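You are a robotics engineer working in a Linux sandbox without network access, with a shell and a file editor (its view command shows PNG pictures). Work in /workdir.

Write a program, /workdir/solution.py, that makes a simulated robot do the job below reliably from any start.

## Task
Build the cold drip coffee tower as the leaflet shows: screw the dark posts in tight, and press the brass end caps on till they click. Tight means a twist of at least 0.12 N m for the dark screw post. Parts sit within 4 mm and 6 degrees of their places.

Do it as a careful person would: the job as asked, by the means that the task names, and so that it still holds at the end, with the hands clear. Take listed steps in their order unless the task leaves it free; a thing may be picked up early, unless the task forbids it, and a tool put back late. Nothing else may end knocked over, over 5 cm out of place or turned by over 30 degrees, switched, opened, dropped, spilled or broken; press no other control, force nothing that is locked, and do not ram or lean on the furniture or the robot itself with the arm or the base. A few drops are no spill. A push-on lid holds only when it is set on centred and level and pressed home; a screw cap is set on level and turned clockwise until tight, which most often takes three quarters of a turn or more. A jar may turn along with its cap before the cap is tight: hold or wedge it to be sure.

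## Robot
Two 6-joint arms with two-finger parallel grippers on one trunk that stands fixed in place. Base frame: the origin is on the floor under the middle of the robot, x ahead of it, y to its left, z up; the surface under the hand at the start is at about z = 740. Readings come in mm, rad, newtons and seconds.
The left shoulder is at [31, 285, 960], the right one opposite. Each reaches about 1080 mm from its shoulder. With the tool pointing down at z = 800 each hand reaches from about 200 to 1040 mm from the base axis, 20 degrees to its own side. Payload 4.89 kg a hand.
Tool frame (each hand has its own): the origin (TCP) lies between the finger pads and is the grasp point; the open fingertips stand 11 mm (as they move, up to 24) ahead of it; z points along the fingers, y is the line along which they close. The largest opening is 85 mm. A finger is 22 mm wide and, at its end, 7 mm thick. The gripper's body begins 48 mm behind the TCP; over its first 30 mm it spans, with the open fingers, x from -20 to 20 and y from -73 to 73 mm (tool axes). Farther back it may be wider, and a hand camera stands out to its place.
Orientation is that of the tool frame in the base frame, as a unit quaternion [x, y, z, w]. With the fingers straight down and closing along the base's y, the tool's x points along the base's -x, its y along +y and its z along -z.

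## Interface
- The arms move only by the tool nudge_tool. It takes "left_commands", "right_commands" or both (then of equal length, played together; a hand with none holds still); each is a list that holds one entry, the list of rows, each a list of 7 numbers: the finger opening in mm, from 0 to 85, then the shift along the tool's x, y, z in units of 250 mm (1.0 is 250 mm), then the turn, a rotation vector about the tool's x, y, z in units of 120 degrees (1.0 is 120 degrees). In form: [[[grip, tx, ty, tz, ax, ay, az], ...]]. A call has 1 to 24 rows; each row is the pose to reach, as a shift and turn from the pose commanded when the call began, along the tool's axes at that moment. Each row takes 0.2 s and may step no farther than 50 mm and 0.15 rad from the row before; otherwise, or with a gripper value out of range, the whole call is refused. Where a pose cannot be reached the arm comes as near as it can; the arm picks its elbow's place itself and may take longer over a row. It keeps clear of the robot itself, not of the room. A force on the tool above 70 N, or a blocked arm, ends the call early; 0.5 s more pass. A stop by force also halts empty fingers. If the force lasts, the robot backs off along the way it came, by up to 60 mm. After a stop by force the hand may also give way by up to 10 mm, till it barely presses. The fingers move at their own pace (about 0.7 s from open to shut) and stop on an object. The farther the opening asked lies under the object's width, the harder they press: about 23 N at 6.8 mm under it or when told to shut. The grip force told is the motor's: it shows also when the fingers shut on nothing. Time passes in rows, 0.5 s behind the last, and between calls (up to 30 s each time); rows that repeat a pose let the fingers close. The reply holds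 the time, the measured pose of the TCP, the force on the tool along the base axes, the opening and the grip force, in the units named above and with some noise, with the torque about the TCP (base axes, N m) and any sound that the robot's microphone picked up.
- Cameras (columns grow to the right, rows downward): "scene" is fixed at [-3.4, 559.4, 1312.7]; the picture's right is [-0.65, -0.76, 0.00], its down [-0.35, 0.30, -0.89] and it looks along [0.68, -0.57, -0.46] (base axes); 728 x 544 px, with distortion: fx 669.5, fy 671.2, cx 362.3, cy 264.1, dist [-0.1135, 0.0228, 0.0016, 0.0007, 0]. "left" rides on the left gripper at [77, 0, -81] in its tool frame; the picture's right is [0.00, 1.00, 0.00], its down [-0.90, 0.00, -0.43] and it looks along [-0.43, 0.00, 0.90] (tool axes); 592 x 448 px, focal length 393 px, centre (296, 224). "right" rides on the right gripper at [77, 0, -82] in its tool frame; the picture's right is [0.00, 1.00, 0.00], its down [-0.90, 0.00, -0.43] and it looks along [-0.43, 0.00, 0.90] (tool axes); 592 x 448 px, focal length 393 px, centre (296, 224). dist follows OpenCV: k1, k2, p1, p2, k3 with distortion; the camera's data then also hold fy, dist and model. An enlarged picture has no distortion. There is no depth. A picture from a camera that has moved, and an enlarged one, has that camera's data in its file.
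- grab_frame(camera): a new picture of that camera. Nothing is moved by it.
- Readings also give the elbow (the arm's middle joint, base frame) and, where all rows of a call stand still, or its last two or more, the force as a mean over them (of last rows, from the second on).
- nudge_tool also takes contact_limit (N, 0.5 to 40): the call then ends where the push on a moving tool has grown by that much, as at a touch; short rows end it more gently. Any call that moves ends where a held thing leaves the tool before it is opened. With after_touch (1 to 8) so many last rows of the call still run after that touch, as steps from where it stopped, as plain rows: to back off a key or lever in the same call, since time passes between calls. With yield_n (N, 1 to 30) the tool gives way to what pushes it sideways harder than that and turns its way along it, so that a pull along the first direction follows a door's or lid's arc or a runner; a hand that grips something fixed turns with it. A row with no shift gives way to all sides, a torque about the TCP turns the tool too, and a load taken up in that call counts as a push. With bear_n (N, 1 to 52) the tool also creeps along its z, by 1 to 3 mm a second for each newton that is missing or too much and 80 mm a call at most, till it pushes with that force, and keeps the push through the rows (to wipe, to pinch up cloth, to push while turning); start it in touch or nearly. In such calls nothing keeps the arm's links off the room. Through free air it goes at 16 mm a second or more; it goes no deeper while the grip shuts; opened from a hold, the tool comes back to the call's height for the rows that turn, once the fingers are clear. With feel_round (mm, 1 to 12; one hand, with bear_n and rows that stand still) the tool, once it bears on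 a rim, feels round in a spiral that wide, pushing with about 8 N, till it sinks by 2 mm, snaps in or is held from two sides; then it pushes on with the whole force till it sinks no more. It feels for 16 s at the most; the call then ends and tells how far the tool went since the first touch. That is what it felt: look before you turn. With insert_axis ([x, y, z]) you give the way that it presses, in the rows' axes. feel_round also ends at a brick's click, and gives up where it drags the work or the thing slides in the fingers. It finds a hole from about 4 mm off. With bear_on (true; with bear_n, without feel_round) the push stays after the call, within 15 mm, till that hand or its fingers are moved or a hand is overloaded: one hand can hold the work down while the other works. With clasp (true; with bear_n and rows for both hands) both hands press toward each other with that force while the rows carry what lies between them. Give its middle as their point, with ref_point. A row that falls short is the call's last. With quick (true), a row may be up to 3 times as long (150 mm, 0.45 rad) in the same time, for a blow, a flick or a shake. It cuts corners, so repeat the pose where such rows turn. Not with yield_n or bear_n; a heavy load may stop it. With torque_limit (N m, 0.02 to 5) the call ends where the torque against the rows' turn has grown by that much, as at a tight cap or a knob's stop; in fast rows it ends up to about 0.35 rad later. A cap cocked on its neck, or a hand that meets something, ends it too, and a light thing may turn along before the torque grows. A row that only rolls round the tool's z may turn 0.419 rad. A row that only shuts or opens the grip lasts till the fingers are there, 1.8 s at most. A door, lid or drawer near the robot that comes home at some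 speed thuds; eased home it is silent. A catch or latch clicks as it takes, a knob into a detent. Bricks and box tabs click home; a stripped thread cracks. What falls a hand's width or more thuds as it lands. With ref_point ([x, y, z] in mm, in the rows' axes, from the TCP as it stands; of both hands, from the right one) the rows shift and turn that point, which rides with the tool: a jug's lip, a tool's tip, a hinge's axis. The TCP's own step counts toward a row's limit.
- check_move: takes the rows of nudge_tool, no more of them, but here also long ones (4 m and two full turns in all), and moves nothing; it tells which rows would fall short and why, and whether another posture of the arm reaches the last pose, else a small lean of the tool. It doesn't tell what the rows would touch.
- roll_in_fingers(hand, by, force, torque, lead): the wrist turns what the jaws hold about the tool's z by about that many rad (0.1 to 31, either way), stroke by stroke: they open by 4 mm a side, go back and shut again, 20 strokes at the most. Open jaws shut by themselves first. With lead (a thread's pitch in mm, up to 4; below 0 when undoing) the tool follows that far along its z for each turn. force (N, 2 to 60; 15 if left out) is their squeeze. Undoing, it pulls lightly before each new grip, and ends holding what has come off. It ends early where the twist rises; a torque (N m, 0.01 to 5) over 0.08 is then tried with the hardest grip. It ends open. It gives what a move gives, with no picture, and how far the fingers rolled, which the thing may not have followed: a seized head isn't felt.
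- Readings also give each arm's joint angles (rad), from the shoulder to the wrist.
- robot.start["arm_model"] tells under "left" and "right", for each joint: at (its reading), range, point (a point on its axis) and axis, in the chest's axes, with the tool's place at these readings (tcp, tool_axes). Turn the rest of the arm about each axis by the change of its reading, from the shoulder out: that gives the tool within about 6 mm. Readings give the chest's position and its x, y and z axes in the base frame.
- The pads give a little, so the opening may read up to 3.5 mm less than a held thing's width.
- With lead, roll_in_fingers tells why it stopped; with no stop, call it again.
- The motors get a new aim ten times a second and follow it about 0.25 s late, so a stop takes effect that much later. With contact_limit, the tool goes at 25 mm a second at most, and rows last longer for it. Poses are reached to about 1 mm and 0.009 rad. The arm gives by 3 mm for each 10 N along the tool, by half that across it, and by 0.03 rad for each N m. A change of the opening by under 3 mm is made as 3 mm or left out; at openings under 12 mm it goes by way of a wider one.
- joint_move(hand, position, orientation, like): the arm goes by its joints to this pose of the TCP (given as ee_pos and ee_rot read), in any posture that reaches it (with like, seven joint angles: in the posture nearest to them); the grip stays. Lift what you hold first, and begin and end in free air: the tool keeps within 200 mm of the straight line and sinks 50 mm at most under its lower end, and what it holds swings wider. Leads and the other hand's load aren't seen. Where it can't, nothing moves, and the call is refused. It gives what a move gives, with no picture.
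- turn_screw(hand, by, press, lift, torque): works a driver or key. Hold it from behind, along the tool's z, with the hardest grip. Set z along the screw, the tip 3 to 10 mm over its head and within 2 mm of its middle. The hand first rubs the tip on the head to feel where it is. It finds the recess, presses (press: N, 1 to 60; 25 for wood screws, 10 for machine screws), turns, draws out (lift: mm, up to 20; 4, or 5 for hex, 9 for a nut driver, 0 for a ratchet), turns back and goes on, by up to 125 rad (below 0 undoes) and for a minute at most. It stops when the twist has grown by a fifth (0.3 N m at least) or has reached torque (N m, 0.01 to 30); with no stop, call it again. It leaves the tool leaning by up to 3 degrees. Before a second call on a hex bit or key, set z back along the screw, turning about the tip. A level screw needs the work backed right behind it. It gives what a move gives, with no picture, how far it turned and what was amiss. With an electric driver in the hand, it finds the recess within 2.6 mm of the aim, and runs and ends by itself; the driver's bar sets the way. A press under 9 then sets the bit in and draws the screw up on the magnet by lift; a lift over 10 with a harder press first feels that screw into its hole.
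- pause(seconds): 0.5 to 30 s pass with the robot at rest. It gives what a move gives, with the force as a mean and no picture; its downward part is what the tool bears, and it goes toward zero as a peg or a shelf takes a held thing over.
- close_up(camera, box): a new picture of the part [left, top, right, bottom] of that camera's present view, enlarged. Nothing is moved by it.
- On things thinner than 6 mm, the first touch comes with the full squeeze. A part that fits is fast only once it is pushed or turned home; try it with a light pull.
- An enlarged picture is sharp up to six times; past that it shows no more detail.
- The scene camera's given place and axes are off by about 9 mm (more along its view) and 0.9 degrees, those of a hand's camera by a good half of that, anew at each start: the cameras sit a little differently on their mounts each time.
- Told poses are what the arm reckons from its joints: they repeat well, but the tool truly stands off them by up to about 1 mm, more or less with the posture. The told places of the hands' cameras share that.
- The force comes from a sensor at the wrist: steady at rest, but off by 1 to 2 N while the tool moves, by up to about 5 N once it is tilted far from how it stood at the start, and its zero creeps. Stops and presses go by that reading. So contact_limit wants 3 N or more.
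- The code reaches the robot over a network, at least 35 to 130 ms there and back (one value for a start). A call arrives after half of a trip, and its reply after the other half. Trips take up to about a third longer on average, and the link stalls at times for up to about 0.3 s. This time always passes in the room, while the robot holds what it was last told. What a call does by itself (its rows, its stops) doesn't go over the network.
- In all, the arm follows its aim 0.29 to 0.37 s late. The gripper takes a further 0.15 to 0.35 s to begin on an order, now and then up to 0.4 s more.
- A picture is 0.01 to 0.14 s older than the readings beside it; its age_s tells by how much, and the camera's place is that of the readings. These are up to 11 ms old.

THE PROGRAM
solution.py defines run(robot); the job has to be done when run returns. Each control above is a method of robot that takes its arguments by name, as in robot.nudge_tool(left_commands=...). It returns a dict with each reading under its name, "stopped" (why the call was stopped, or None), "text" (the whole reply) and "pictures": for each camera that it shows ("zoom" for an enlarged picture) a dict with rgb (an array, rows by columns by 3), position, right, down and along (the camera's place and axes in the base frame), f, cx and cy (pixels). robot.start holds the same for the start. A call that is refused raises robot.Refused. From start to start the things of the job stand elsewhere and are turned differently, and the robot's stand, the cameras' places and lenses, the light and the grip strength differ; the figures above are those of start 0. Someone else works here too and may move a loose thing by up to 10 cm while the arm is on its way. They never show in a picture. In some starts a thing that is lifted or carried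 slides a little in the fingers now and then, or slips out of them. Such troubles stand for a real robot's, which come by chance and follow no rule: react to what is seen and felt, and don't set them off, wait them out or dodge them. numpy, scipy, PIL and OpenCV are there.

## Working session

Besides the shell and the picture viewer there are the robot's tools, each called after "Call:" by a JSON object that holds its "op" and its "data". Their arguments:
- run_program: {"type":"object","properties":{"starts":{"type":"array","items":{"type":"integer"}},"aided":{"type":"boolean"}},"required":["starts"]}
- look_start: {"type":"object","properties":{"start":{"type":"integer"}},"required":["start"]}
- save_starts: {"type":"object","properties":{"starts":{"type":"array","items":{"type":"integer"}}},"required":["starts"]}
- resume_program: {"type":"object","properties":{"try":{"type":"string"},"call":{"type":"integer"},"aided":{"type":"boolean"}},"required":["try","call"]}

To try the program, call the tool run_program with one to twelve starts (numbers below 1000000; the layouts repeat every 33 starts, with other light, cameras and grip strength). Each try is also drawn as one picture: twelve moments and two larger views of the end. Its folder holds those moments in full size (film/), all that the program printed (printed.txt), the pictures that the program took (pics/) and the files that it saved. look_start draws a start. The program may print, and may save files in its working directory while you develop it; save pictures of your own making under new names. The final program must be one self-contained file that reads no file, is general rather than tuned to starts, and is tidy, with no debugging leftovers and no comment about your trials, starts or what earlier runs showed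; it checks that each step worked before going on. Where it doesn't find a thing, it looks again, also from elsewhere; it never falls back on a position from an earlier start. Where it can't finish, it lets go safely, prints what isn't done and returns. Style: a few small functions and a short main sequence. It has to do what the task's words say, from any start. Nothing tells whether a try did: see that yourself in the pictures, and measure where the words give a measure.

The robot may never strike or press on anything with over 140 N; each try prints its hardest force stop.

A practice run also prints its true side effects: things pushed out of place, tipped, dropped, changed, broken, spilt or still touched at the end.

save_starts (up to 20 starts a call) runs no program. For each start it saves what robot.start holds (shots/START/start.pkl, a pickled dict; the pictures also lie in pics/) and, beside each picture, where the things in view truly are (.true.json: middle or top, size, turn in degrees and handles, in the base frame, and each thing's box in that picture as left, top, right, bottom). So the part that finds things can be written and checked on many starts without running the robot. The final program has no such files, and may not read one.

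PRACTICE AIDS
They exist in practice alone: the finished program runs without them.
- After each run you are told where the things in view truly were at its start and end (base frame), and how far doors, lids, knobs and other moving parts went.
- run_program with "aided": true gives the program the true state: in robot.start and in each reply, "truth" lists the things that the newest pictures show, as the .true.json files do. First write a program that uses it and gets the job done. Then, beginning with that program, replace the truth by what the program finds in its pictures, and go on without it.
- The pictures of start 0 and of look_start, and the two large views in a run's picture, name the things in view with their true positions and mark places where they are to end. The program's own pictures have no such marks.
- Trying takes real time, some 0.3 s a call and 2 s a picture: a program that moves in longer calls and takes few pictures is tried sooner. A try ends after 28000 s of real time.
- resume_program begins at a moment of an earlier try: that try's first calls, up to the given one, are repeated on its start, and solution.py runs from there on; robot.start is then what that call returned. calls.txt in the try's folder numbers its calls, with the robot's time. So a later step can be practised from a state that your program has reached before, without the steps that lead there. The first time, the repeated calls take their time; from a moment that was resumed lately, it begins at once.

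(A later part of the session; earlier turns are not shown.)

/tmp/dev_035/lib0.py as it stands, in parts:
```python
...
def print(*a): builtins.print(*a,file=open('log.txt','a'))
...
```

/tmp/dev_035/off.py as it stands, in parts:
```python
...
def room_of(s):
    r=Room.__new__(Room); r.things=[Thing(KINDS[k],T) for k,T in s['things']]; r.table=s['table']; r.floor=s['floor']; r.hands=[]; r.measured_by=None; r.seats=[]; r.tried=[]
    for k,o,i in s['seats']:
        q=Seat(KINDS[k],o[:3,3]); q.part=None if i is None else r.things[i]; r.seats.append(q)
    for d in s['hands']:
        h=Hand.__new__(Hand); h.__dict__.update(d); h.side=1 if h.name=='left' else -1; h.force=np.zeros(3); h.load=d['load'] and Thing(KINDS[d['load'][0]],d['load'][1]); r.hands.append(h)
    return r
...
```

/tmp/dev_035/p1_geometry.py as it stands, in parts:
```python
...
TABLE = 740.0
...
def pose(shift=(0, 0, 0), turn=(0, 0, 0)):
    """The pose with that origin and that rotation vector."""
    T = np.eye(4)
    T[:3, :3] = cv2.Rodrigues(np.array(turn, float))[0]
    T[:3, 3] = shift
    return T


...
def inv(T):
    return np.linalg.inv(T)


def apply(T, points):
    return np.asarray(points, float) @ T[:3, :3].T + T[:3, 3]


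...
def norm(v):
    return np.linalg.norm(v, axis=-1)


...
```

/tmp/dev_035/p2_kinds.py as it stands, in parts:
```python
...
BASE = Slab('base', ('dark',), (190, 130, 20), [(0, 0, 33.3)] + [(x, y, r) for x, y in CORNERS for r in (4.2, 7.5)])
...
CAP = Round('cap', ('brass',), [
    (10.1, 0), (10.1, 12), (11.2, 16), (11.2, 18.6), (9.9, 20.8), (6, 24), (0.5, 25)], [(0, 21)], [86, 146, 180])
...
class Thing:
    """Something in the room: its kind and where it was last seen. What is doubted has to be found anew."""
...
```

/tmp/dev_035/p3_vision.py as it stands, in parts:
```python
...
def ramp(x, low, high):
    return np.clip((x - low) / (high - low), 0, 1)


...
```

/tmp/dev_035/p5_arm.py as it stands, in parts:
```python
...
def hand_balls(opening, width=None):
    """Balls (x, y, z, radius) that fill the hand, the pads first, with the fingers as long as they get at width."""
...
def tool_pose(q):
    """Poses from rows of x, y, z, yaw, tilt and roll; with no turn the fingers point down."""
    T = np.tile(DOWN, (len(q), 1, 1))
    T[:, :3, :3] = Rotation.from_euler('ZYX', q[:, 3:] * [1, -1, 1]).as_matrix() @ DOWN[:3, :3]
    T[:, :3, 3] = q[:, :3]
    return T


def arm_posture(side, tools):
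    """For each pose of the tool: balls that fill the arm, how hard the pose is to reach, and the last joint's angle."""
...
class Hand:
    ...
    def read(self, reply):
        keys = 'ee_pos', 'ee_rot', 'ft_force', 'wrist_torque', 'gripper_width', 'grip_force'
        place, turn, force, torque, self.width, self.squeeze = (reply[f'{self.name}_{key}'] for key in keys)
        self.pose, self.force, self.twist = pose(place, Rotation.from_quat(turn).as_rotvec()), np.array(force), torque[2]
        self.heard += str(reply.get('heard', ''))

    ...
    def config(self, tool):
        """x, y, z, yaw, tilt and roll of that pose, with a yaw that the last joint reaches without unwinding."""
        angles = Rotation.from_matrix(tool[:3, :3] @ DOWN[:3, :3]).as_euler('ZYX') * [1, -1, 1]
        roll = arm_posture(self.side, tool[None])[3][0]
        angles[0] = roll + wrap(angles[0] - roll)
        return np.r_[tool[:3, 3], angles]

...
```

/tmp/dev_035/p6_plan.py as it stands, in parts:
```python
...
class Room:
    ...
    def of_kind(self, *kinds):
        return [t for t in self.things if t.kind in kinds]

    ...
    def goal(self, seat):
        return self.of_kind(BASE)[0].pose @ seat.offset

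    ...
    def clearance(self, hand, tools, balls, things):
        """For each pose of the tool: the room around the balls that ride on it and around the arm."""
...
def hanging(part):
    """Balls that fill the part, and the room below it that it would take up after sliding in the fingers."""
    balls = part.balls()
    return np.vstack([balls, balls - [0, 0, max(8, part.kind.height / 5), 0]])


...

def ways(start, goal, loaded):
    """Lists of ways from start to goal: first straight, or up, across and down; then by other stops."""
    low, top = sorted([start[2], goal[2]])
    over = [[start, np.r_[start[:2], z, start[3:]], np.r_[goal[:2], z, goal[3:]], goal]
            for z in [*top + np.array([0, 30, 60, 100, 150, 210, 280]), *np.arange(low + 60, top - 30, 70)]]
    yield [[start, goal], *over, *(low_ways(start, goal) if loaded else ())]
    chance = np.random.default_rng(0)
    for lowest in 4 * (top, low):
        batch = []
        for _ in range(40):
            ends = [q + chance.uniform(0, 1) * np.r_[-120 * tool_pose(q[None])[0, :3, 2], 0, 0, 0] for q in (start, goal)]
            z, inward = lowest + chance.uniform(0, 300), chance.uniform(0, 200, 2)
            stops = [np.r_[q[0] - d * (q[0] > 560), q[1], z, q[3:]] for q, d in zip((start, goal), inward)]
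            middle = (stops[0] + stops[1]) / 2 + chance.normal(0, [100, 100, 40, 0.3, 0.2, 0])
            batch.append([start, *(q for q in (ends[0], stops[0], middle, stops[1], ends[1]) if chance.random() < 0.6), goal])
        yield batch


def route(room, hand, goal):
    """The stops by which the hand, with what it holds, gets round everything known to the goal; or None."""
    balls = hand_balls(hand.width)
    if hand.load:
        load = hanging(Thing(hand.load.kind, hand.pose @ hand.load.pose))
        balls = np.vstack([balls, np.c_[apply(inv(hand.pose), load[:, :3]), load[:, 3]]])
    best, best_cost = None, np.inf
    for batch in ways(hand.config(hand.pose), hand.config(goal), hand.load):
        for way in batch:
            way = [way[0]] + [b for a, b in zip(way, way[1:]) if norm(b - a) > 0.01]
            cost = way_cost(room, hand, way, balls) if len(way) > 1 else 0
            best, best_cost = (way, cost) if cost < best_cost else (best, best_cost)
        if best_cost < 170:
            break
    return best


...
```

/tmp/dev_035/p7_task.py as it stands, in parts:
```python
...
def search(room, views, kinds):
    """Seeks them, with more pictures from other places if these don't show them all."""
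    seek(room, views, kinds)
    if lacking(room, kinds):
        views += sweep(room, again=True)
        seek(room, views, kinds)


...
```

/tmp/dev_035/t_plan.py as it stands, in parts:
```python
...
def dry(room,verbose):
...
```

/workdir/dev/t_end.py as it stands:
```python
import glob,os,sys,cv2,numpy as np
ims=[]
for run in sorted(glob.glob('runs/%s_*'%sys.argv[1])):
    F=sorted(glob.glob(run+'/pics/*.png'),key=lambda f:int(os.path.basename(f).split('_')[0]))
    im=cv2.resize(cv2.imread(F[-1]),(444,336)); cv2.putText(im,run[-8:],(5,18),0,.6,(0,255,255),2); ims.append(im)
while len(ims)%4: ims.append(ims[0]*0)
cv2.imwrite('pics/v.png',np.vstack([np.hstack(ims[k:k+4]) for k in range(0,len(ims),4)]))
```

```bash
cd /workdir && cat dev/off.py | head -50; cat dev/t_plan.py | head -40; ls runs/03[02]_*/states.pkl | wc -l; grep -n "best_plan cap" -A16 runs/032_*/log.txt | grep -v "follow\|picture" | cut -d']' -f2- | cut -c1-120 | head -70; sed -n 76,101p dev/p7_task.py
```

```text
import glob,sys,time
for m in sorted(glob.glob('/workdir/dev/p[1-7]_*.py')): exec(compile(open(m).read(),m,'exec'))
exec(open('/workdir/dev/util.py').read())
sys.path.insert(0,'/workdir'); from truth import truth
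KINDS={k.name:k for k in KIT+[BATTEN]}
def P(T): return '(%.1f %.1f %.1f y%.1f t%.1f)'%(*T[:3,3],yaw_of(T)/DEG,tilt_of(T)/DEG)
def states(run):
    f=open(run+'/states.pkl','rb'); out={}
    while True:
        try: n,name,s=pickle.load(f); out[n]=(name,s)
        except EOFError: return out
def room_of(s):
    r=Room.__new__(Room); r.things=[Thing(KINDS[k],T) for k,T in s['things']]; r.table=s['table']; r.floor=s['floor']; r.hands=[]; r.measured_by=None; r.seats=[]; r.tried=[]
    for k,o,i in s['seats']:
        q=Seat(KINDS[k],o[:3,3]); q.part=None if i is None else r.things[i]; r.seats.append(q)
    for d in s['hands']:
        h=Hand.__new__(Hand); h.__dict__.update(d); h.side=1 if h.name=='left' else -1; h.force=np.zeros(3); h.load=d['load'] and Thing(KINDS[d['load'][0]],d['load'][1]); r.hands.append(h)
    return r
def picfile(run,n):
    S=sorted(states(run)); F=[f for f in sorted(glob.glob(run+'/pics/*.png'),key=lambda f:int(os.path.basename(f).split('_')[0])) if '/000_' not in f]
    return F[S.index(n)]
def view_at(run,n,room=None,S=None):
    S=S or states(run); name,s=S[n]; room=room or room_of(s); h=[h for h in room.hands if h.name==name][0]
    w=h.width; h.width=[d for d in s['hands'] if d['name']==name][0]['width']
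    F=[f for f in sorted(glob.glob(run+'/pics/*.png'),key=lambda f:int(os.path.basename(f).split('_')[0])) if '/000_' not in f]
    p=loadpic(F[sorted(S).index(n)]); v=View(h,p); v.rgb=p['rgb']; v.n=n; h.width=w
    return room,v
def draw(v,things,screens=None,col=(255,0,0),im=None,k=1):
    im=cv2.resize(v.rgb,None,fx=k,fy=k,interpolation=cv2.INTER_CUBIC) if im is None else im
    for e in edges_in(things,[v],things if screens is None else screens): dots(im,(e.at+.5)*k-.5,col,0.8)
    cv2.putText(im,str(v.n),(5,18),0,.6,(255,255,0),2)
    return im
def crop(v,im,p,size,k=1):
    u=v.pixels(p)*k; s=int(size*k); M=np.float32([[1,0,s-u[0]],[0,1,s-u[1]]])
    return cv2.warpAffine(im,M,(2*s,2*s))
exec(open('/workdir/dev/off.py').read())
import pickle
def Q(h,T): q=h.config(T); return '(%.0f %.0f %.0f y%.0f t%.0f)'%(*q[:3],q[3]/DEG,q[4]/DEG)
COST=[]
def fake_move(h,goal,*a,**k): h.pose=goal; COST.append(goal)
Hand.move=fake_move
def dry(room,verbose):
    base=room.of_kind(BASE)[0].pose
    room.seats=[Seat(kind,(x,y,z)) for kind,places,z in STEPS for x,y in sorted(places,key=lambda place:-apply(base,[*place,0])[0])]
    for h in room.hands: h.pose=upright(450,450*h.side,1150)@DOWN; h.width=85
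    out=[]
    for t in [t for t in room.others(*room.tower()) if isinstance(t.kind,Round)]:
        if in_the_way(room,t):
            w=way_aside(room,t,None)
            if w: t.pose=w[1]
            out.append("aside "+t.kind.name+(P(w[1]) if w else ' NONE'))
    for seat in room.seats:
        t0=time.time(); goal=room.goal(seat); loose=[t for t in room.others(*room.tower()) if t.kind is seat.kind]
        p=best_plan(room,grips(room,*loose),goal,seat.kind is DARK_POST); note=''
        if not p:
            w=way_aside(room,loose[0],goal)
            if w: loose[0].pose=w[1]; note='R'; p=best_plan(room,grips(room,loose[0]),goal,seat.kind is DARK_POST)
        if not p:
            out.append(seat.kind.name[:4]+'=NONE'); loose[0].pose=goal; seat.part=loose[0]; continue
        t1=time.time(); h=p.hand; COST.clear()
        try:
            make_way(room,h); h.width=p.hold.width+SPARE; note+='a'; travel(room,h,backed(p.pick)); note=note[:-1]
            room.things.remove(p.thing); h.load=Thing(p.thing.kind,inv(p.hold.tool)); h.width=p.hold.width; h.pose=raised(p.pick,p.lift)
            note+='b'; travel(room,h,raised(p.place,p.drop)); note=note[:-1]
        except Trouble as e: note+='!'
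        if p.thing not in room.things: room.things.append(p.thing)
        if verbose: print('%-9s %.1f %s w%.0f hc%.1f pick %s lift %d place %s drop %d stroke %.1f %s | %.1fs %.1fs legs %d'%(seat.kind.name,p.cost,p.hand.name[0],p.hold.width,p.hold.cost,Q(h,p.pick),p.lift,Q(h,p.place),p.drop,p.stroke,note,t1-t0,time.time()-t1,len(COST)),flush=True)
        h.load=None; h.pose=backed(p.place); h.width=p.hold.width+SPARE; p.thing.pose=goal; seat.part=p.thing
        out.append('%s%.1f%s'%(seat.kind.name[:3],p.cost,note))
    return out
for a in sys.argv[1:]:
    v=a.endswith('v'); l=int(a.strip('v')); room=room_of(pickle.load(open(f'worlds/{l}.pkl','rb'))); t=time.time()
    r=dry(room,v); print(l,P(room.of_kind(BASE)[0].pose),' '.join(r),'%.0fs'%(time.time()-t),flush=True)
24
 best_plan cap cost 2.9 left w22 hc2.6 from (605.7 367.2 740.0 y0.0 t0.0) pick (602.9 366.4 770.7 y15 t15) lift 35 place
   play l 1  (516.9 -57.0 1093.3 y-89 t-0) err [0.1 0.  0. ] g35 w34.9 sq0 [0.8, 0.1, 0.2] tw 0.01  
   play l 18  (585.1 361.9 1095.5 y15 t15) err [-0.3  0.2  2.2] g35 w34.9 sq0 [0.3, 0.6, 0.3] tw -0.01  
   play l 8  (585.1 362.0 888.0 y15 t15) err [-0.3  0.3 -0.3] g35 w34.9 sq0 [0.6, 0.8, 0.3] tw -0.02  
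   play l 12 {'contact_limit': 12} (585.6 361.6 838.8 y15 t15) err [ 0.2 -0.1  0.5] g35 w34.9 sq0 [0.4, 0.2, 0.5] tw 0.0
   play l 8 {'contact_limit': 12} (591.6 363.7 814.4 y15 t15) err [0.1 0.4 0.3] g35 w34.9 sq0 [0.7, 0.2, 0.4] tw 0.01  
   play l 14 {'contact_limit': 8} (603.0 365.5 769.9 y15 t15) err [ 0.3 -0.8 -0.8] g35 w34.9 sq0 [0.9, 0.9, 0.7] tw 0.0 
   play l 1  (602.4 366.1 770.1 y15 t15) err [-0.6  0.6  0.2] g19 w22.7 sq16 [0.7, 0.4, 0.4] tw 0.01  
   play l 8  (602.3 365.6 805.3 y15 t15) err [-0.1 -0.5  0.2] g19 w22.7 sq16 [0.7, 0.6, -0.2] tw -0.03  
   play l 23  (603.2 365.5 1086.8 y15 t15) err [ 0.9 -0.1  0.1] g19 w22.7 sq17 [0.6, 0.5, -0.3] tw -0.02  
   play l 20  (603.2 119.8 1086.4 y-7 t15) err [ 0.8  0.5 -0.3] g19 w22.7 sq17 [0.9, 0.5, 0.3] tw -0.01  
   play l 20  (602.4 -127.7 1085.8 y-29 t15) err [ 0.8 -0.8 -0.9] g19 w22.7 sq17 [1.0, 0.3, 0.0] tw -0.02  
 inspect_load cap slid -0.5 nominal  
--
 best_plan cap cost 2.8 left w22 hc2.7 from (658.2 326.3 740.0 y0.0 t0.0) pick (658.2 326.3 771.0 y0 t0) lift 35 place (
   play l 1  (584.2 -117.9 1104.8 y-29 t15) err [ 0.1  0.  -0.2] g35 w35.8 sq0 [0.9, 0.0, 0.0] tw -0.03  
   play l 14  (658.2 326.6 1105.0 y-0 t0) err [0.  0.3 0.2] g35 w35.8 sq0 [0.9, 0.1, 0.3] tw 0.02  
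   play l 8  (658.2 325.8 891.2 y-0 t-0) err [ 0.  -0.5  0.2] g35 w35.8 sq0 [0.8, 0.0, 0.6] tw 0.02  
   play l 13 {'contact_limit': 12} (657.9 326.5 841.4 y-0 t-0) err [-0.3  0.2  0.4] g35 w35.8 sq0 [0.6, 0.3, 0.5] tw 0.0
   play l 8 {'contact_limit': 12} (658.0 326.4 815.3 y0 t0) err [-0.1  0.  -0.7] g35 w35.8 sq0 [0.8, 0.0, 0.9] tw 0.05  
   play l 14 {'contact_limit': 8} (658.0 325.8 772.0 y-0 t0) err [-0.1 -0.6  1. ] g35 w35.8 sq0 [0.3, 0.4, 0.9] tw 0.01 
   play l 1  (658.0 325.8 772.1 y-0 t0) err [0.  0.  0.1] g19 w22.7 sq18 [0.3, 0.0, 0.7] tw 0.01  
   play l 8  (657.6 326.0 806.6 y-0 t0) err [-0.4  0.2 -0.5] g19 w22.7 sq17 [0.4, 0.0, -0.6] tw 0.0  
   play l 5  (657.7 325.9 836.1 y-0 t0) err [ 0.1 -0.1 -0.5] g19 w22.7 sq18 [0.5, 0.3, -0.4] tw -0.01  
   play l 16  (623.3 133.8 836.9 y-30 t-0) err [ 0.3 -0.6  0.3] g19 w22.7 sq18 [0.7, 0.3, -0.2] tw 0.01  
   play l 20  (623.1 134.5 1086.8 y-30 t-0) err [ 0.1  0.1 -0.2] g19 w22.7 sq18 [0.7, 0.0, -0.4] tw 0.01  
   play l 11  (602.2 16.6 1087.7 y-30 t0) err [0.5 0.3 0.7] g19 w22.7 sq18 [0.6, 0.3, -0.1] tw 0.02  
--
 best_plan cap cost 2.8 left w22 hc2.7 from (496.9 350.5 740.0 y0.0 t0.0) pick (496.9 350.5 771.0 y15 t-0) lift 35 place
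   play l 1  (601.6 15.9 1122.3 y-30 t0) err [0.1 0.  0.1] g35 w35.8 sq0 [0.7, 0.2, 0.0] tw 0.01  
   play l 12  (508.2 312.6 871.9 y10 t-0) err [-0.4 -0.6 -0.4] g35 w35.8 sq0 [1.0, 0.3, 0.5] tw 0.02  
   play l 13 {'contact_limit': 12} (497.4 350.5 841.5 y15 t0) err [0.5 0.  0.5] g35 w35.8 sq0 [0.7, 0.0, 0.2] tw 0.02  
   play l 8 {'contact_limit': 12} (497.4 350.5 815.6 y15 t-0) err [ 0.7 -0.1 -0.4] g35 w35.8 sq0 [0.9, 0.8, 0.5] tw 0.03
   play l 14 {'contact_limit': 8} (495.9 350.2 771.1 y15 t0) err [-0.8 -0.4  0.1] g35 w35.8 sq0 [0.8, 0.5, 0.4] tw 0.02 
   play l 1  (495.9 350.1 771.1 y15 t0) err [ 0.  -0.1  0. ] g19 w22.4 sq18 [0.6, 0.5, 0.3] tw 0.02  
   play l 8  (496.4 350.6 806.5 y15 t0) err [0.5 0.5 0.4] g19 w22.4 sq18 [0.8, 0.3, -0.5] tw 0.01  
   play l 20  (515.5 177.0 971.4 y-11 t-6) err [-1.2 -0.1 -1. ] g19 w22.4 sq18 [0.4, 0.1, -0.5] tw 0.01  
   play l 20  (537.4 2.5 1137.7 y-36 t-12) err [ 0.4 -1.2 -0.5] g19 w22.4 sq18 [0.6, 0.5, -0.5] tw 0.03  
   play l 13  (513.3 -128.6 1090.5 y-30 t-0) err [-0.2  0.1 -0.2] g19 w22.4 sq18 [0.9, 0.3, -0.1] tw 0.02  
   play l 3  (513.4 -128.3 1087.2 y-30 t-0) err [-0.1  0.4  0.2] g19 w22.4 sq18 [0.8, 0.5, 0.2] tw 0.02  
 inspect_load cap slid -0.5 nominal  
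--
 best_plan cap cost 2.8 left w22 hc2.7 from (499.0 471.8 740.0 y0.0 t0.0) pick (499.0 471.8 771.0 y30 t0) lift 35 place 
   play l 1  (512.0 -128.5 1106.7 y-29 t-0) err [ 0.   0.  -0.1] g35 w35.5 sq0 [1.0, 0.0, 0.1] tw -0.01  
   play l 18  (500.0 472.0 1104.9 y30 t-0) err [ 1.   0.2 -1.8] g35 w35.5 sq0 [0.9, 0.1, 0.0] tw 0.02  
   play l 8  (499.3 471.8 891.1 y30 t-0) err [0.3 0.  0.1] g35 w35.5 sq0 [1.0, 0.5, 0.2] tw 0.03  
   play l 13 {'contact_limit': 12} (499.2 472.7 841.0 y30 t0) err [ 0.2  0.9 -0. ] g35 w35.5 sq0 [1.2, 0.7, 0.4] tw 0.03
   play l 7 {'contact_limit': 12} (498.7 471.2 816.2 y30 t-0) err [ 0.  -0.5  0.2] g35 w35.5 sq0 [0.7, 0.3, 0.4] tw 0.03
   play l 14 {'contact_limit': 8} (499.0 471.2 770.8 y30 t0) err [ 0.3 -0.5 -0.2] g35 w35.5 sq0 [1.0, 0.1, 0.6] tw 0.03 
   play l 1  (498.9 471.2 770.9 y30 t0) err [-0.1  0.   0.1] g19 w22.7 sq18 [0.7, -0.1, 0.3] tw 0.03  
   play l 8  (498.5 470.9 805.7 y30 t0) err [-0.4 -0.3 -0.2] g19 w22.7 sq18 [0.7, 0.2, -0.4] tw -0.01  
   play l 22  (505.2 244.3 947.6 y-0 t-0) err [-0.2  1.2  1.2] g19 w22.7 sq18 [0.9, 0.4, -0.1] tw 0.01  
   play l 22  (511.9 14.9 1087.3 y-30 t-0) err [-0.3 -0.4  0.3] g19 w22.7 sq18 [0.7, 0.5, -0.2] tw 0.01  
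 inspect_load cap slid -0.5 nominal  
--
 best_plan cap cost 5.1 left w22 hc2.9 from (899.2 438.0 740.0 y0.0 t0.0) pick (887.2 438.0 772.0 y0 t45) lift 35 place 
   play l 1  (863.6 13.5 1087.2 y-7 t24) err [-0.1 -0.1  0. ] g35 w35.6 sq0 [1.3, 0.5, -0.7] tw -0.05  
   play l 13  (838.3 438.2 1086.6 y0 t45) err [ 0.6  0.2 -0.6] g35 w35.6 sq0 [1.4, -0.5, -0.5] tw 0.06  
   play l 8  (838.2 437.9 871.2 y-0 t45) err [ 0.5 -0.1 -0.3] g35 w35.6 sq0 [1.1, -0.4, -0.9] tw 0.08  
   play l 12 {'contact_limit': 12} (837.6 437.7 821.6 y0 t45) err [-0.1 -0.3  0.1] g35 w35.6 sq0 [1.0, -0.1, -0.6] tw 0.
   play l 7 {'contact_limit': 12} (854.4 437.8 803.6 y-0 t45) err [-0.3  0.1 -0.3] g35 w35.6 sq0 [0.8, 0.1, -0.7] tw 0.0
   play l 14 {'contact_limit': 8} (886.5 437.6 771.8 y-0 t45) err [ 0.  -0.1 -0.2] g35 w35.6 sq0 [1.1, -0.7, -1.3] tw 0.
   play l 1  (886.5 437.6 772.0 y0 t45) err [0.  0.  0.2] g19 w22.9 sq17 [1.3, -0.4, -1.1] tw 0.08  
   play l 8  (886.7 437.5 807.3 y0 t45) err [ 0.2 -0.1  0.3] g19 w22.9 sq17 [0.5, -0.4, -1.0] tw 0.06  
   play l 5  (886.6 437.6 837.0 y0 t45) err [-0.1  0.1 -0.3] g19 w22.9 sq17 [1.0, -0.1, -1.2] tw 0.02  
   play l 23  (951.9 159.7 837.6 y-37 t45) err [-0.2 -0.6  0.3] g19 w22.9 sq17 [0.5, -0.7, -1.1] tw 0.06  
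   play l 20  (952.4 160.7 1088.1 y-37 t45) err [0.3 0.4 0.1] g19 w22.9 sq17 [-0.2, -0.8, -0.8] tw 0.07  
   play l 8  (969.1 92.4 1087.7 y-37 t45) err [ 0.9  0.2 -0.3] g19 w22.9 sq17 [0.5, -0.1, -1.5] tw 0.01  
--
 best_plan cap cost 5.2 right w22 hc2.9 from (622.6 389.4 740.0 y0.0 t0.0) pick (614.0 380.8 772.0 y45 t45) lift 35 plac
def first_survey(room):
    """Learns the cameras' colours and mounts, the table's extent and where everything is."""
    views = sweep(room)
    for hand in room.hands:
        hand.table_tint = table_tint(taken_by(hand, views))
    room.table = table_top(views)
    room.things = rough_boards(views, room.table)
    for hand in 2 * room.hands:
        calibrate(hand, taken_by(hand, views), room.things, [])
    search(room, views, BOARDS)
    if lacking(room, BOARDS):
        raise Trouble('the base and the plates are not all in sight')
    room.table = table_top(views)
    search(room, views, KIT)
    room.things += [Thing(BATTEN, plate.pose @ side @ pose((-50, 0, -14)))
                    for plate in room.of_kind(PLATE) for side in SPINS[::12]]
    room.floor = TABLE
    for hand in room.hands[::-1]:
        make_way(room, hand)
        plate = max(room.of_kind(PLATE), key=lambda t: hand.side * t.middle[1])
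        for yaw in (-110, -40, 40, 110):
            views += look(room, hand, plate.middle, 240, yaw * DEG)
        calibrate(hand, taken_by(hand, views), room.of_kind(BASE, PLATE), room.things)
    recheck(room, views)
    search_closely(room, views)
```

```bash
cd /workdir && cat > dev/t_scatter.py <<'E'
import glob,re,numpy as np,collections
D=collections.defaultdict(list)
for f in sorted(glob.glob('runs/0[23]*/log.txt')):
    L=open(f).read().split('\n'); kind=None; last=None
    for i,l in enumerate(L):
        m=re.search(r'best_plan ([a-z ]+) cost',l)
        if m: kind=m.group(1)
        m=re.search(r'play . \d+ .*?\(([-\d.]+) ([-\d.]+) ([-\d.]+) y',l)
        if m: last=np.array(list(map(float,m.groups())))
        if 'slipped out' in l and kind:
            fake='TUMBLE' in L[i-2]
            got=None
            for l2 in L[i+1:]:
                if 'best_plan' in l2 or 'PRINT' in l2: break
                m=re.search(r'find %s \(([-\d.]+) ([-\d.]+) ([-\d.]+)'%kind,l2)
                if m: got=np.array(list(map(float,m.groups())))
            D[kind].append((last[2]-740, None if got is None else np.linalg.norm((got-last)[:2]), fake))
for k,v in D.items():
    print(k,len(v),' '.join('%s%d:%s'%('' if f else '*',h,'?' if r is None else '%d'%r) for h,r,f in sorted(v,key=lambda a:a[0])))
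E
python dev/t_scatter.py; python - <<'E'
exec(open('/workdir/dev/off.py').read())
import pickle
for l in range(33):
    r=room_of(pickle.load(open(f'/workdir/worlds/{l}.pkl','rb')))
    e=r.table[:,0].min(); lo,hi=r.table.min(0),r.table.max(0)
    print(l,'table',lo[:2].round(),hi[:2].round(),'base-edge %d'%(r.of_kind(BASE)[0].pose[0,3]-e),'caps',[(int(t.pose[0,3]-e),int(hi[1]-t.pose[1,3])) for t in r.of_kind(CAP)])
print(r.table)
E
```

```text
basket 17 *71:65 *91:33 *98:74 127:50 127:411 141:3 141:2 *159:79 *181:111 182:39 197:1 221:301 280:252 300:562 300:343 300:401 302:584
screen 9 *71:1 *72:0 *72:1 73:7 *74:2 86:4 144:26 270:155 272:5
plate 10 *59:41 *70:43 75:35 78:36 92:28 123:81 *148:7 156:49 183:40 192:79
funnel 7 *107:18 109:1 131:1 154:1 *175:12 *179:15 260:?
cap 26 *43:29 *44:36 *46:34 *62:1046 *66:19 *89:45 *90:35 *93:39 93:108 *95:140 *96:185 98:99 *136:1094 *159:693 *196:832 *197:22 *205:836 231:1 *235:23 *239:61 *264:66 *276:130 *276:145 344:147 345:7 355:217
carafe 8 *75:23 80:5 171:3 *233:37 240:51 241:7 241:47 242:40
dark post 27 *102:133 157:6 159:6 162:1 162:1 *164:28 168:2 169:2 170:1 171:2 172:0 172:48 173:0 181:1 182:3 190:5 192:0 *192:27 *192:241 198:95 199:993 203:2 *204:20 225:14 232:8 246:157 298:2
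pale post 8 199:0 207:2 210:0 213:2 228:8 238:6 *262:4 301:10
lid 5 *75:5 104:11 431:70 431:201 434:345
globe 2 *197:2 446:74
0 table [ 484. -828.] [1176.  528.] base-edge 297 caps [(147, 244), (222, 250), (120, 177), (93, 353)]
1 table [ 480. -828.] [1176.  528.] base-edge 144 caps [(128, 335), (225, 232), (176, 334), (35, 328)]
2 table [ 484. -728.] [1180.  628.] base-edge 282 caps [(242, 254), (225, 156), (58, 308), (185, 343)]
3 table [ 532. -776.] [1224.  576.] base-edge 297 caps [(52, 253), (56, 363), (236, 425), (39, 308)]
4 table [ 432. -728.] [1128.  628.] base-edge 136 caps [(191, 427), (153, 278), (269, 327), (85, 274)]Traceback (most recent call last):
  File "<stdin>", line 4, in <module>
FileNotFoundError: [Errno 2] No such file or directory: '/workdir/worlds/5.pkl'
```

```bash
cd /workdir && ls worlds | tr '\n' ' '; cat > dev/t_carry.py <<'E'
# collects the carries of a dry run per world into /tmp/carries.pkl
import sys
args=sys.argv[1:]; sys.argv=sys.argv[:1]
exec(open('/workdir/dev/t_plan.py').read())
OUT=[]
_travel=travel
def travel(room,h,goal,feel=0):
    if h.load:
        OUT.append(dict(world=W,things=[(t.kind.name,t.pose.copy()) for t in room.things],table=room.table,floor=room.floor,seats=[],goal=goal,who=h.name,
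            hands=[dict(name=k.name,mount=k.mount,mount_error=k.mount_error,table_tint=k.table_tint,width=k.width,grip=k.grip,pose=k.pose.copy(),load=k.load and (k.load.kind.name,k.load.pose)) for k in room.hands]))
    h.pose=goal
for a in args[1:]:
    W=int(a); room=room_of(pickle.load(open(f'worlds/{W}.pkl','rb'))); t=time.time(); dry(room,False); print(W,len(OUT),'%.0fs'%(time.time()-t),flush=True)
    pickle.dump(OUT,open(args[0],'wb'))
E
W=($(ls worlds | sed 's/.pkl//' | sort -n)); n=${#W[@]}; A=""; B=""; for i in $(seq 0 $((n-1))); do if [ $((i%2)) = 0 ]; then A="$A ${W[$i]}"; else B="$B ${W[$i]}"; fi; done
export OMP_NUM_THREADS=1 OPENBLAS_NUM_THREADS=1
timeout 300 python dev/t_carry.py /tmp/carA.pkl $A > /tmp/a.txt 2>&1 &
timeout 300 python dev/t_carry.py /tmp/carB.pkl $B > /tmp/b.txt 2>&1; wait; cat /tmp/a.txt /tmp/b.txt
```

```text
0.pkl 1.pkl 10.pkl 11.pkl 13.pkl 14.pkl 15.pkl 16.pkl 19.pkl 2.pkl 20.pkl 22.pkl 23.pkl 24.pkl 3.pkl 31.pkl 4.pkl 6.pkl 7.pkl 8.pkl 9.pkl 0 20 54s
2 40 51s
4 60 69s
7 80 45s
9 100 77s
1 20 58s
3 40 58s
6 60 44s
8 80 55s
10 100 67s
```

```bash
cd /workdir && cat > dev/t_expo.py <<'E'
exec(open('/workdir/dev/off.py').read())
import pickle,collections
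C=pickle.load(open('/tmp/carA.pkl','rb'))+pickle.load(open('/tmp/carB.pkl','rb'))
TH=np.linspace(0,np.pi/2,30,endpoint=False)+np.pi/120
def p_off(h,d): return 0.5*np.exp(-np.maximum(d,0)[:,None]/np.cos(TH)/(0.55*h[:,None]+5)).mean(1)
def judge(room,hand,way):
    legs=[np.linspace(a,b,2+int(max(norm((b-a)[:3])/14,norm((b-a)[3:])/.08)))[1:] for a,b in zip(way,way[1:])]
    legs=[np.vstack([l]+[l[-1:]]*3) for l in legs]
    tools=tool_pose(np.vstack(legs)); x,y,z=(tools@hand.load.pose)[:,:3,3].T
    balls=hand_balls(hand.width); load=hanging(Thing(hand.load.kind,hand.pose@hand.load.pose)); balls=np.vstack([balls,np.c_[apply(inv(hand.pose),load[:,:3]),load[:,3]]])
    gaps=room.clearance(hand,tools,balls,room.things)
    p=p_off(z-TABLE+30,x-room.table[:,0].min())
    return p.mean(),p.sum(),(z-TABLE).mean(),len(tools),gaps.min(),(gaps<15).sum()
for v in sys.argv[2:]:
    if v!='-': exec(open(v).read())
R=collections.defaultdict(list); t0=time.time()
for c in C:
    room=room_of(c); hand=[h for h in room.hands if h.name==c['who']][0]
    k=hand.load.kind.name
    if sys.argv[1]!='all' and k not in sys.argv[1].split(','): continue
    way=route(room,hand,c['goal'])
    if way is None: print('NONE',c['world'],k); continue
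    if len(way)>1: R[k].append(judge(room,hand,way))
for k,v in R.items():
    v=np.array(v); print('%-10s n%3d  mean p %.3f  sum p %.2f  height %3.0f  rows %3.0f  gap min %.1f mean %.1f  tight rows %.1f'%(k,len(v),*v[:,:4].mean(0),v[:,4].min(),v[:,4].mean(),v[:,5].mean()))
print('%.0fs'%(time.time()-t0))
E
cat > /tmp/v1.py <<'E'
def way_cost(room, hand, waypoints, balls):
    legs = [np.linspace(a, b, 2 + int(norm((b - a) * [1, 1, 1, 150, 200, 200]) / 14))[1:]
            for a, b in zip(waypoints, waypoints[1:])]
    tools = tool_pose(np.vstack([waypoints[0], *legs]))
    _, _, strain, roll = arm_posture(hand.side, tools)
    if np.isinf(strain[3:]).any() or abs(np.diff(roll)).max() > 1:
        return np.inf
    gaps = room.clearance(hand, tools, balls, room.things)
    if gaps.min() < min(6, gaps[0] - 1, gaps[-1] - 1):
        return np.inf
    cost = 1 + 30 * ramp(gaps, 35, 0) ** 3
    if hand.load:
        x, _, z = (tools @ hand.load.pose)[:, :3, 3].T
        height, to_edge = z - TABLE, x - room.table[:, 0].min()
        cost = cost / 2 + (height / 200) ** 2 + 20 * np.exp(-np.maximum(to_edge, 0) / (20 + height / 3))
    return cost.sum() + 2 * len(legs)
E
cat > /tmp/v2.py <<'E'
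def low_ways(start, goal):
    bearing = np.arctan2(*(start - goal)[1::-1])
    for z, turn, away, late in product(start[2] + np.array([0, 30, 70, 120, 170]), (0, -0.8, 0.8), (70, 120, 180), (0, 1)):
        near = goal[:2] + away * np.array([np.cos(bearing + turn), np.sin(bearing + turn)])
        if z < goal[2] - 40:
            turned = (start if late else goal)[3:]
            yield [start, np.r_[start[:2], z, start[3:]], np.r_[near, z, turned], np.r_[near, goal[2:]], goal]
    for low, (ahead, aside), z in product(start[2] + np.array([0, 30]), product((80, 160), (-60, 0, 60)), goal[2] + np.array([-120, 0, 30])):
        inward = start[:2] + [ahead, aside]
        if z > low + 40:
            yield [start, np.r_[start[:2], low, start[3:]], np.r_[inward, low, start[3:]], np.r_[inward, z, start[3:]],
                   np.r_[goal[:2], max(z, goal[2]), goal[3:]], goal]
E
export OMP_NUM_THREADS=1 OPENBLAS_NUM_THREADS=1
(timeout 280 python dev/t_expo.py cap - > /tmp/a.txt 2>&1; timeout 200 python dev/t_expo.py cap /tmp/v1.py >> /tmp/a.txt 2>&1) &
timeout 400 python dev/t_expo.py cap /tmp/v1.py /tmp/v2.py > /tmp/b.txt 2>&1; wait; cat /tmp/a.txt /tmp/b.txt
```

```text
cap        n 40  mean p 0.070  sum p 4.17  height 188  rows  60  gap min 6.5 mean 14.2  tight rows 1.1
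42s
cap        n 40  mean p 0.050  sum p 2.97  height 190  rows  61  gap min 5.9 mean 14.2  tight rows 1.1
105s
cap        n 40  mean p 0.045  sum p 2.80  height 184  rows  63  gap min 6.6 mean 14.0  tight rows 1.4
119s
```

```bash
cd /workdir && cat > /tmp/v3.py <<'E'
def route(room, hand, goal):
    balls = hand_balls(hand.width)
    if hand.load:
        load = hanging(Thing(hand.load.kind, hand.pose @ hand.load.pose))
        balls = np.vstack([balls, np.c_[apply(inv(hand.pose), load[:, :3]), load[:, 3]]])
    best, best_cost = None, np.inf
    for batch in ways(hand.config(hand.pose), hand.config(goal), hand.load):
        for way in batch:
            way = [way[0]] + [b for a, b in zip(way, way[1:]) if norm(b - a) > 0.01]
            cost = way_cost(room, hand, way, balls) if len(way) > 1 else 0
            best, best_cost = (way, cost) if cost < best_cost else (best, best_cost)
        if best_cost < 300:
            break
    return best
E
export OMP_NUM_THREADS=1 OPENBLAS_NUM_THREADS=1
timeout 400 python dev/t_expo.py all - > /tmp/a.txt 2>&1 &
timeout 400 python dev/t_expo.py all /tmp/v1.py /tmp/v2.py /tmp/v3.py > /tmp/b.txt 2>&1; wait; cat /tmp/a.txt /tmp/b.txt
```

```text
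dark post  n 40  mean p 0.016  sum p 0.74  height 103  rows  36  gap min 6.0 mean 18.3  tight rows 0.3
carafe     n 10  mean p 0.025  sum p 1.49  height 143  rows  58  gap min 12.6 mean 15.3  tight rows 0.4
plate      n 20  mean p 0.084  sum p 4.15  height 198  rows  49  gap min 16.0 mean 19.4  tight rows 0.0
funnel     n 10  mean p 0.022  sum p 1.02  height 155  rows  48  gap min 10.1 mean 17.1  tight rows 1.8
basket     n 10  mean p 0.038  sum p 2.10  height 162  rows  55  gap min 15.9 mean 18.7  tight rows 0.0
screen     n 10  mean p 0.040  sum p 2.12  height 159  rows  55  gap min 17.0 mean 17.0  tight rows 0.0
pale post  n 40  mean p 0.035  sum p 1.63  height 156  rows  43  gap min 10.3 mean 16.8  tight rows 0.7
cap        n 40  mean p 0.070  sum p 4.17  height 188  rows  60  gap min 6.5 mean 14.2  tight rows 1.1
globe      n 10  mean p 0.078  sum p 4.29  height 282  rows  55  gap min 7.6 mean 12.6  tight rows 1.5
lid        n 10  mean p 0.067  sum p 5.04  height 205  rows  75  gap min 13.2 mean 18.0  tight rows 0.2
154s
dark post  n 40  mean p 0.012  sum p 0.52  height  96  rows  33  gap min 6.0 mean 18.0  tight rows 0.3
carafe     n 10  mean p 0.023  sum p 1.34  height 140  rows  57  gap min 8.3 mean 14.7  tight rows 0.6
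plate      n 20  mean p 0.050  sum p 2.73  height 176  rows  55  gap min 8.9 mean 17.3  tight rows 0.6
funnel     n 10  mean p 0.021  sum p 0.98  height 155  rows  50  gap min 10.1 mean 17.1  tight rows 1.1
basket     n 10  mean p 0.025  sum p 1.53  height 144  rows  61  gap min 7.9 mean 15.4  tight rows 0.9
screen     n 10  mean p 0.022  sum p 1.25  height 151  rows  58  gap min 6.4 mean 15.1  tight rows 1.2
pale post  n 40  mean p 0.030  sum p 1.29  height 161  rows  40  gap min 9.9 mean 15.7  tight rows 1.2
cap        n 40  mean p 0.046  sum p 2.87  height 182  rows  64  gap min 7.2 mean 14.2  tight rows 1.4
globe      n 10  mean p 0.063  sum p 3.41  height 270  rows  56  gap min 7.6 mean 12.1  tight rows 1.5
lid        n 10  mean p 0.044  sum p 3.37  height 214  rows  77  gap min 7.6 mean 16.5  tight rows 0.8
226s
```

```bash
cd /workdir && sed 's|cost = cost / 2 + (height / 200) \*\* 2|cost = cost + (height / 200) ** 2|' /tmp/v1.py > /tmp/v1b.py && sed 's|cost = cost / 2 + (height / 200) \*\* 2|cost = cost - 0.5 + 100 * ramp(gaps, 16, 0) ** 2 + (height / 200) ** 2|' /tmp/v1.py > /tmp/v1c.py && sed 's/< 300/< 350/' /tmp/v3.py > /tmp/v3b.py; grep -h "cost = cost" /tmp/v1b.py /tmp/v1c.py
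export OMP_NUM_THREADS=1 OPENBLAS_NUM_THREADS=1
timeout 400 python dev/t_expo.py all /tmp/v1b.py /tmp/v2.py /tmp/v3b.py > /tmp/a.txt 2>&1 &
timeout 400 python dev/t_expo.py all /tmp/v1c.py /tmp/v2.py /tmp/v3b.py > /tmp/b.txt 2>&1; wait; cat /tmp/a.txt /tmp/b.txt
```

```text
        cost = cost + (height / 200) ** 2 + 20 * np.exp(-np.maximum(to_edge, 0) / (20 + height / 3))
        cost = cost - 0.5 + 100 * ramp(gaps, 16, 0) ** 2 + (height / 200) ** 2 + 20 * np.exp(-np.maximum(to_edge, 0) / (20 + height / 3))
dark post  n 40  mean p 0.014  sum p 0.62  height 103  rows  36  gap min 6.0 mean 18.1  tight rows 0.3
carafe     n 10  mean p 0.023  sum p 1.36  height 143  rows  58  gap min 8.3 mean 14.7  tight rows 0.6
plate      n 20  mean p 0.052  sum p 2.90  height 185  rows  55  gap min 11.3 mean 18.1  tight rows 0.1
funnel     n 10  mean p 0.021  sum p 0.98  height 155  rows  50  gap min 10.1 mean 17.1  tight rows 1.1
basket     n 10  mean p 0.031  sum p 1.89  height 156  rows  58  gap min 14.0 mean 18.2  tight rows 0.1
screen     n 10  mean p 0.024  sum p 1.35  height 155  rows  58  gap min 6.4 mean 15.9  tight rows 0.4
pale post  n 40  mean p 0.031  sum p 1.40  height 168  rows  42  gap min 10.8 mean 17.3  tight rows 0.6
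cap        n 40  mean p 0.047  sum p 2.99  height 184  rows  65  gap min 9.1 mean 15.1  tight rows 0.6
globe      n 10  mean p 0.066  sum p 3.63  height 273  rows  57  gap min 7.6 mean 12.5  tight rows 1.4
lid        n 10  mean p 0.046  sum p 3.48  height 213  rows  77  gap min 13.2 mean 17.8  tight rows 0.2
215s
dark post  n 40  mean p 0.015  sum p 0.64  height 104  rows  36  gap min 6.0 mean 18.5  tight rows 0.2
carafe     n 10  mean p 0.025  sum p 1.51  height 146  rows  58  gap min 12.6 mean 15.4  tight rows 0.4
plate      n 20  mean p 0.051  sum p 2.87  height 179  rows  56  gap min 16.0 mean 18.3  tight rows 0.0
funnel     n 10  mean p 0.021  sum p 1.01  height 160  rows  51  gap min 10.1 mean 17.2  tight rows 0.7
basket     n 10  mean p 0.031  sum p 1.87  height 155  rows  59  gap min 14.0 mean 18.2  tight rows 0.1
screen     n 10  mean p 0.024  sum p 1.38  height 158  rows  59  gap min 17.0 mean 17.0  tight rows 0.0
pale post  n 40  mean p 0.031  sum p 1.43  height 166  rows  45  gap min 10.8 mean 17.8  tight rows 0.3
cap        n 40  mean p 0.045  sum p 3.02  height 186  rows  67  gap min 11.0 mean 15.2  tight rows 0.5
globe      n 10  mean p 0.067  sum p 3.67  height 272  rows  57  gap min 8.6 mean 12.7  tight rows 1.2
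lid        n 10  mean p 0.045  sum p 3.44  height 216  rows  77  gap min 13.2 mean 17.8  tight rows 0.2
195s
```

```bash
cd /workdir && python - <<'E'
p='dev/p6_plan.py'; s=open(p).read()
def rep(a,b):
    global s
    assert s.count(a)==1,a
    s=s.replace(a,b)
rep('''def way_cost(room, hand, waypoints, balls):
''','''def fall_risk(room, places):
    """How bad a fall from each place would be: from higher up a part bounces farther, perhaps off the table's edge."""
    to_edge, _, height = np.maximum(places - [room.table[:, 0].min(), 0, TABLE], 0).T
    return (height / 200) ** 2 + 20 * np.exp(-to_edge / (20 + height / 3))


def way_cost(room, hand, waypoints, balls):
''')
rep('''        x, _, z = (tools @ hand.load.pose)[:, :3, 3].T
        cost = cost / 2 + ((z - TABLE) / 200) ** 2 + 3 * ramp(x - room.table[:, 0].min(), 80, -20)
''','''        cost += 100 * ramp(gaps, 16, 0) ** 2 + fall_risk(room, (tools @ hand.load.pose)[:, :3, 3]) - 0.5
''')
rep('''def ways(start, goal, loaded):
''','''def inward_ways(start, goal):
    """Ways that first go low, away from the table's edge, and climb there."""
    for low, ahead, aside, high in product(start[2] + np.array([0, 30]), (80, 160), (-60, 0, 60), (-120, 0, 30)):
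        inward, z = start[:2] + [ahead, aside], goal[2] + high
        if z > low + 40:
            climb = [np.r_[start[:2], low, start[3:]], np.r_[inward, low, start[3:]], np.r_[inward, z, start[3:]]]
            yield [start, *climb, np.r_[goal[:2], max(z, goal[2]), goal[3:]], goal]


def ways(start, goal, loaded):
''')
rep('''    yield [[start, goal], *over, *(low_ways(start, goal) if loaded else ())]
''','''    careful = [*low_ways(start, goal), *inward_ways(start, goal)] if loaded else []
    yield [[start, goal], *over, *careful]
''')
rep('''        if best_cost < 170:
''','''        if best_cost < (350 if hand.load else 170):
''')
open(p,'w').write(s)
E
diff /tmp/dev_035/p6_plan.py dev/p6_plan.py; ./mk.sh final; awk '{print length}' solution.py | sort -n | tail -1; python dev/t_end.py 037
export OMP_NUM_THREADS=1 OPENBLAS_NUM_THREADS=1
timeout 200 python dev/t_expo.py cap,lid - > /tmp/a.txt 2>&1 &
timeout 200 python dev/t_plan.py 15v > /tmp/b.txt 2>&1; wait; cat /tmp/a.txt /tmp/b.txt
```

```text
81a82,87
> def fall_risk(room, places):
>     """How bad a fall from each place would be: from higher up a part bounces farther, perhaps off the table's edge."""
>     to_edge, _, height = np.maximum(places - [room.table[:, 0].min(), 0, TABLE], 0).T
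>     return (height / 200) ** 2 + 20 * np.exp(-to_edge / (20 + height / 3))
> 
> 
95,96c101
<         x, _, z = (tools @ hand.load.pose)[:, :3, 3].T
<         cost = cost / 2 + ((z - TABLE) / 200) ** 2 + 3 * ramp(x - room.table[:, 0].min(), 80, -20)
---
>         cost += 100 * ramp(gaps, 16, 0) ** 2 + fall_risk(room, (tools @ hand.load.pose)[:, :3, 3]) - 0.5
109a115,123
> def inward_ways(start, goal):
>     """Ways that first go low, away from the table's edge, and climb there."""
>     for low, ahead, aside, high in product(start[2] + np.array([0, 30]), (80, 160), (-60, 0, 60), (-120, 0, 30)):
>         inward, z = start[:2] + [ahead, aside], goal[2] + high
>         if z > low + 40:
>             climb = [np.r_[start[:2], low, start[3:]], np.r_[inward, low, start[3:]], np.r_[inward, z, start[3:]]]
>             yield [start, *climb, np.r_[goal[:2], max(z, goal[2]), goal[3:]], goal]
> 
> 
115c129,130
<     yield [[start, goal], *over, *(low_ways(start, goal) if loaded else ())]
---
>     careful = [*low_ways(start, goal), *inward_ways(start, goal)] if loaded else []
>     yield [[start, goal], *over, *careful]
140c155
<         if best_cost < 170:
---
>         if best_cost < (350 if hand.load else 170):
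2002 solution.py
126
cap        n 40  mean p 0.045  sum p 3.02  height 186  rows  67  gap min 11.0 mean 15.2  tight rows 0.5
lid        n 10  mean p 0.045  sum p 3.44  height 216  rows  77  gap min 13.2 mean 17.8  tight rows 0.2
74s
dark post 1.5 l w22 hc0.0 pick (754 306 854 y-5 t15) lift 55 place (744 31 854 y17 t15) drop 55 stroke 2.6  | 5.2s 0.1s legs 4
dark post 1.5 l w22 hc0.0 pick (827 153 858 y70 t15) lift 55 place (726 -56 858 y62 t15) drop 55 stroke 2.6  | 3.2s 0.1s legs 6
dark post 1.4 l w22 hc0.0 pick (777 256 854 y-5 t15) lift 55 place (604 65 854 y2 t15) drop 55 stroke 2.6  | 2.3s 0.1s legs 6
dark post 1.2 l w22 hc0.0 pick (804 205 858 y-5 t0) lift 55 place (586 -23 858 y2 t0) drop 55 stroke 2.6  | 0.9s 0.1s legs 6
carafe    0.8 r w64 hc0.4 pick (851 -470 781 y-60 t-15) lift 35 place (668 4 797 y-13 t-15) drop 35 stroke 0.0  | 0.8s 0.2s legs 5
plate     0.4 l w42 hc0.0 pick (551 -215 767 y-90 t0) lift 35 place (657 -35 878 y-13 t-0) drop 55 stroke 0.0  | 1.1s 0.9s legs 6
funnel    2.9 r w56 hc0.0 pick (471 46 772 y145 t-48) lift 35 place (663 1 902 y47 t45) drop 55 stroke 0.0  | 2.2s 1.5s legs 6
basket    2.3 r w48 hc2.0 pick (894 -208 817 y0 t15) lift 35 place (664 4 956 y17 t15) drop 85 stroke 0.0  | 4.4s 1.0s legs 7
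screen    3.5 r w12 hc3.3 pick (759 -378 779 y-15 t-0) lift 35 place (666 5 978 y17 t0) drop 35 stroke 0.0  | 1.7s 0.9s legs 5
pale post 0.1 l w22 hc0.0 pick (858 230 878 y-35 t0) lift 55 place (747 32 993 y-58 t0) drop 65 stroke 0.0  | 4.1s 0.4s legs 6
pale post 0.2 l w22 hc0.0 pick (880 179 878 y-5 t15) lift 55 place (725 -55 993 y-28 t15) drop 65 stroke 0.0  | 3.4s 0.5s legs 7
pale post 0.1 l w22 hc0.0 pick (834 281 885 y-35 t0) lift 55 place (606 65 1000 y-58 t0) drop 65 stroke 0.0  | 2.2s 0.5s legs 4
pale post 0.0 l w22 hc0.0 pick (811 331 885 y10 t0) lift 55 place (586 -23 1000 y-28 t-0) drop 65 stroke 0.0  | 1.5s 0.7s legs 7
plate     0.5 l w42 hc0.0 pick (662 219 767 y-83 t0) lift 35 place (676 45 1024 y-13 t-0) drop 45 stroke 0.0  | 2.0s 2.0s legs 7
cap       2.9 l w22 hc2.6 pick (633 536 771 y30 t15) lift 35 place (744 33 1052 y-13 t15) drop 35 stroke 0.0  | 4.8s 1.7s legs 5
cap       2.9 l w22 hc2.6 pick (632 448 771 y15 t15) lift 35 place (724 -54 1052 y-28 t15) drop 35 stroke 0.0  | 4.1s 1.9s legs 5
cap       2.8 l w22 hc2.7 pick (587 356 771 y15 t-0) lift 35 place (606 65 1052 y-13 t-0) drop 35 stroke 0.0  | 2.8s 1.2s legs 6
cap       2.9 l w22 hc2.7 pick (818 406 771 y60 t0) lift 35 place (586 -23 1052 y17 t0) drop 35 stroke 0.0  | 3.4s 3.0s legs 4
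globe     3.4 l w54 hc2.1 pick (894 6 871 y-75 t15) lift 45 place (665 8 1111 y-73 t15) drop 65 stroke 0.0  | 2.6s 2.4s legs 8
lid       2.7 r w22 hc2.5 pick (649 -537 781 y-30 t15) lift 35 place (662 3 1139 y17 t15) drop 35 stroke 0.0  | 2.6s 2.0s legs 6
15 (666.3 4.7 740.0 y-13.1 t0.0) dar1.5 dar1.5 dar1.4 dar1.2 car0.8 pla0.4 fun2.9 bas2.3 scr3.5 pal0.1 pal0.2 pal0.1 pal0.0 pla0.5 cap2.9 cap2.9 cap2.8 cap2.9 glo3.4 lid2.7 83s
```

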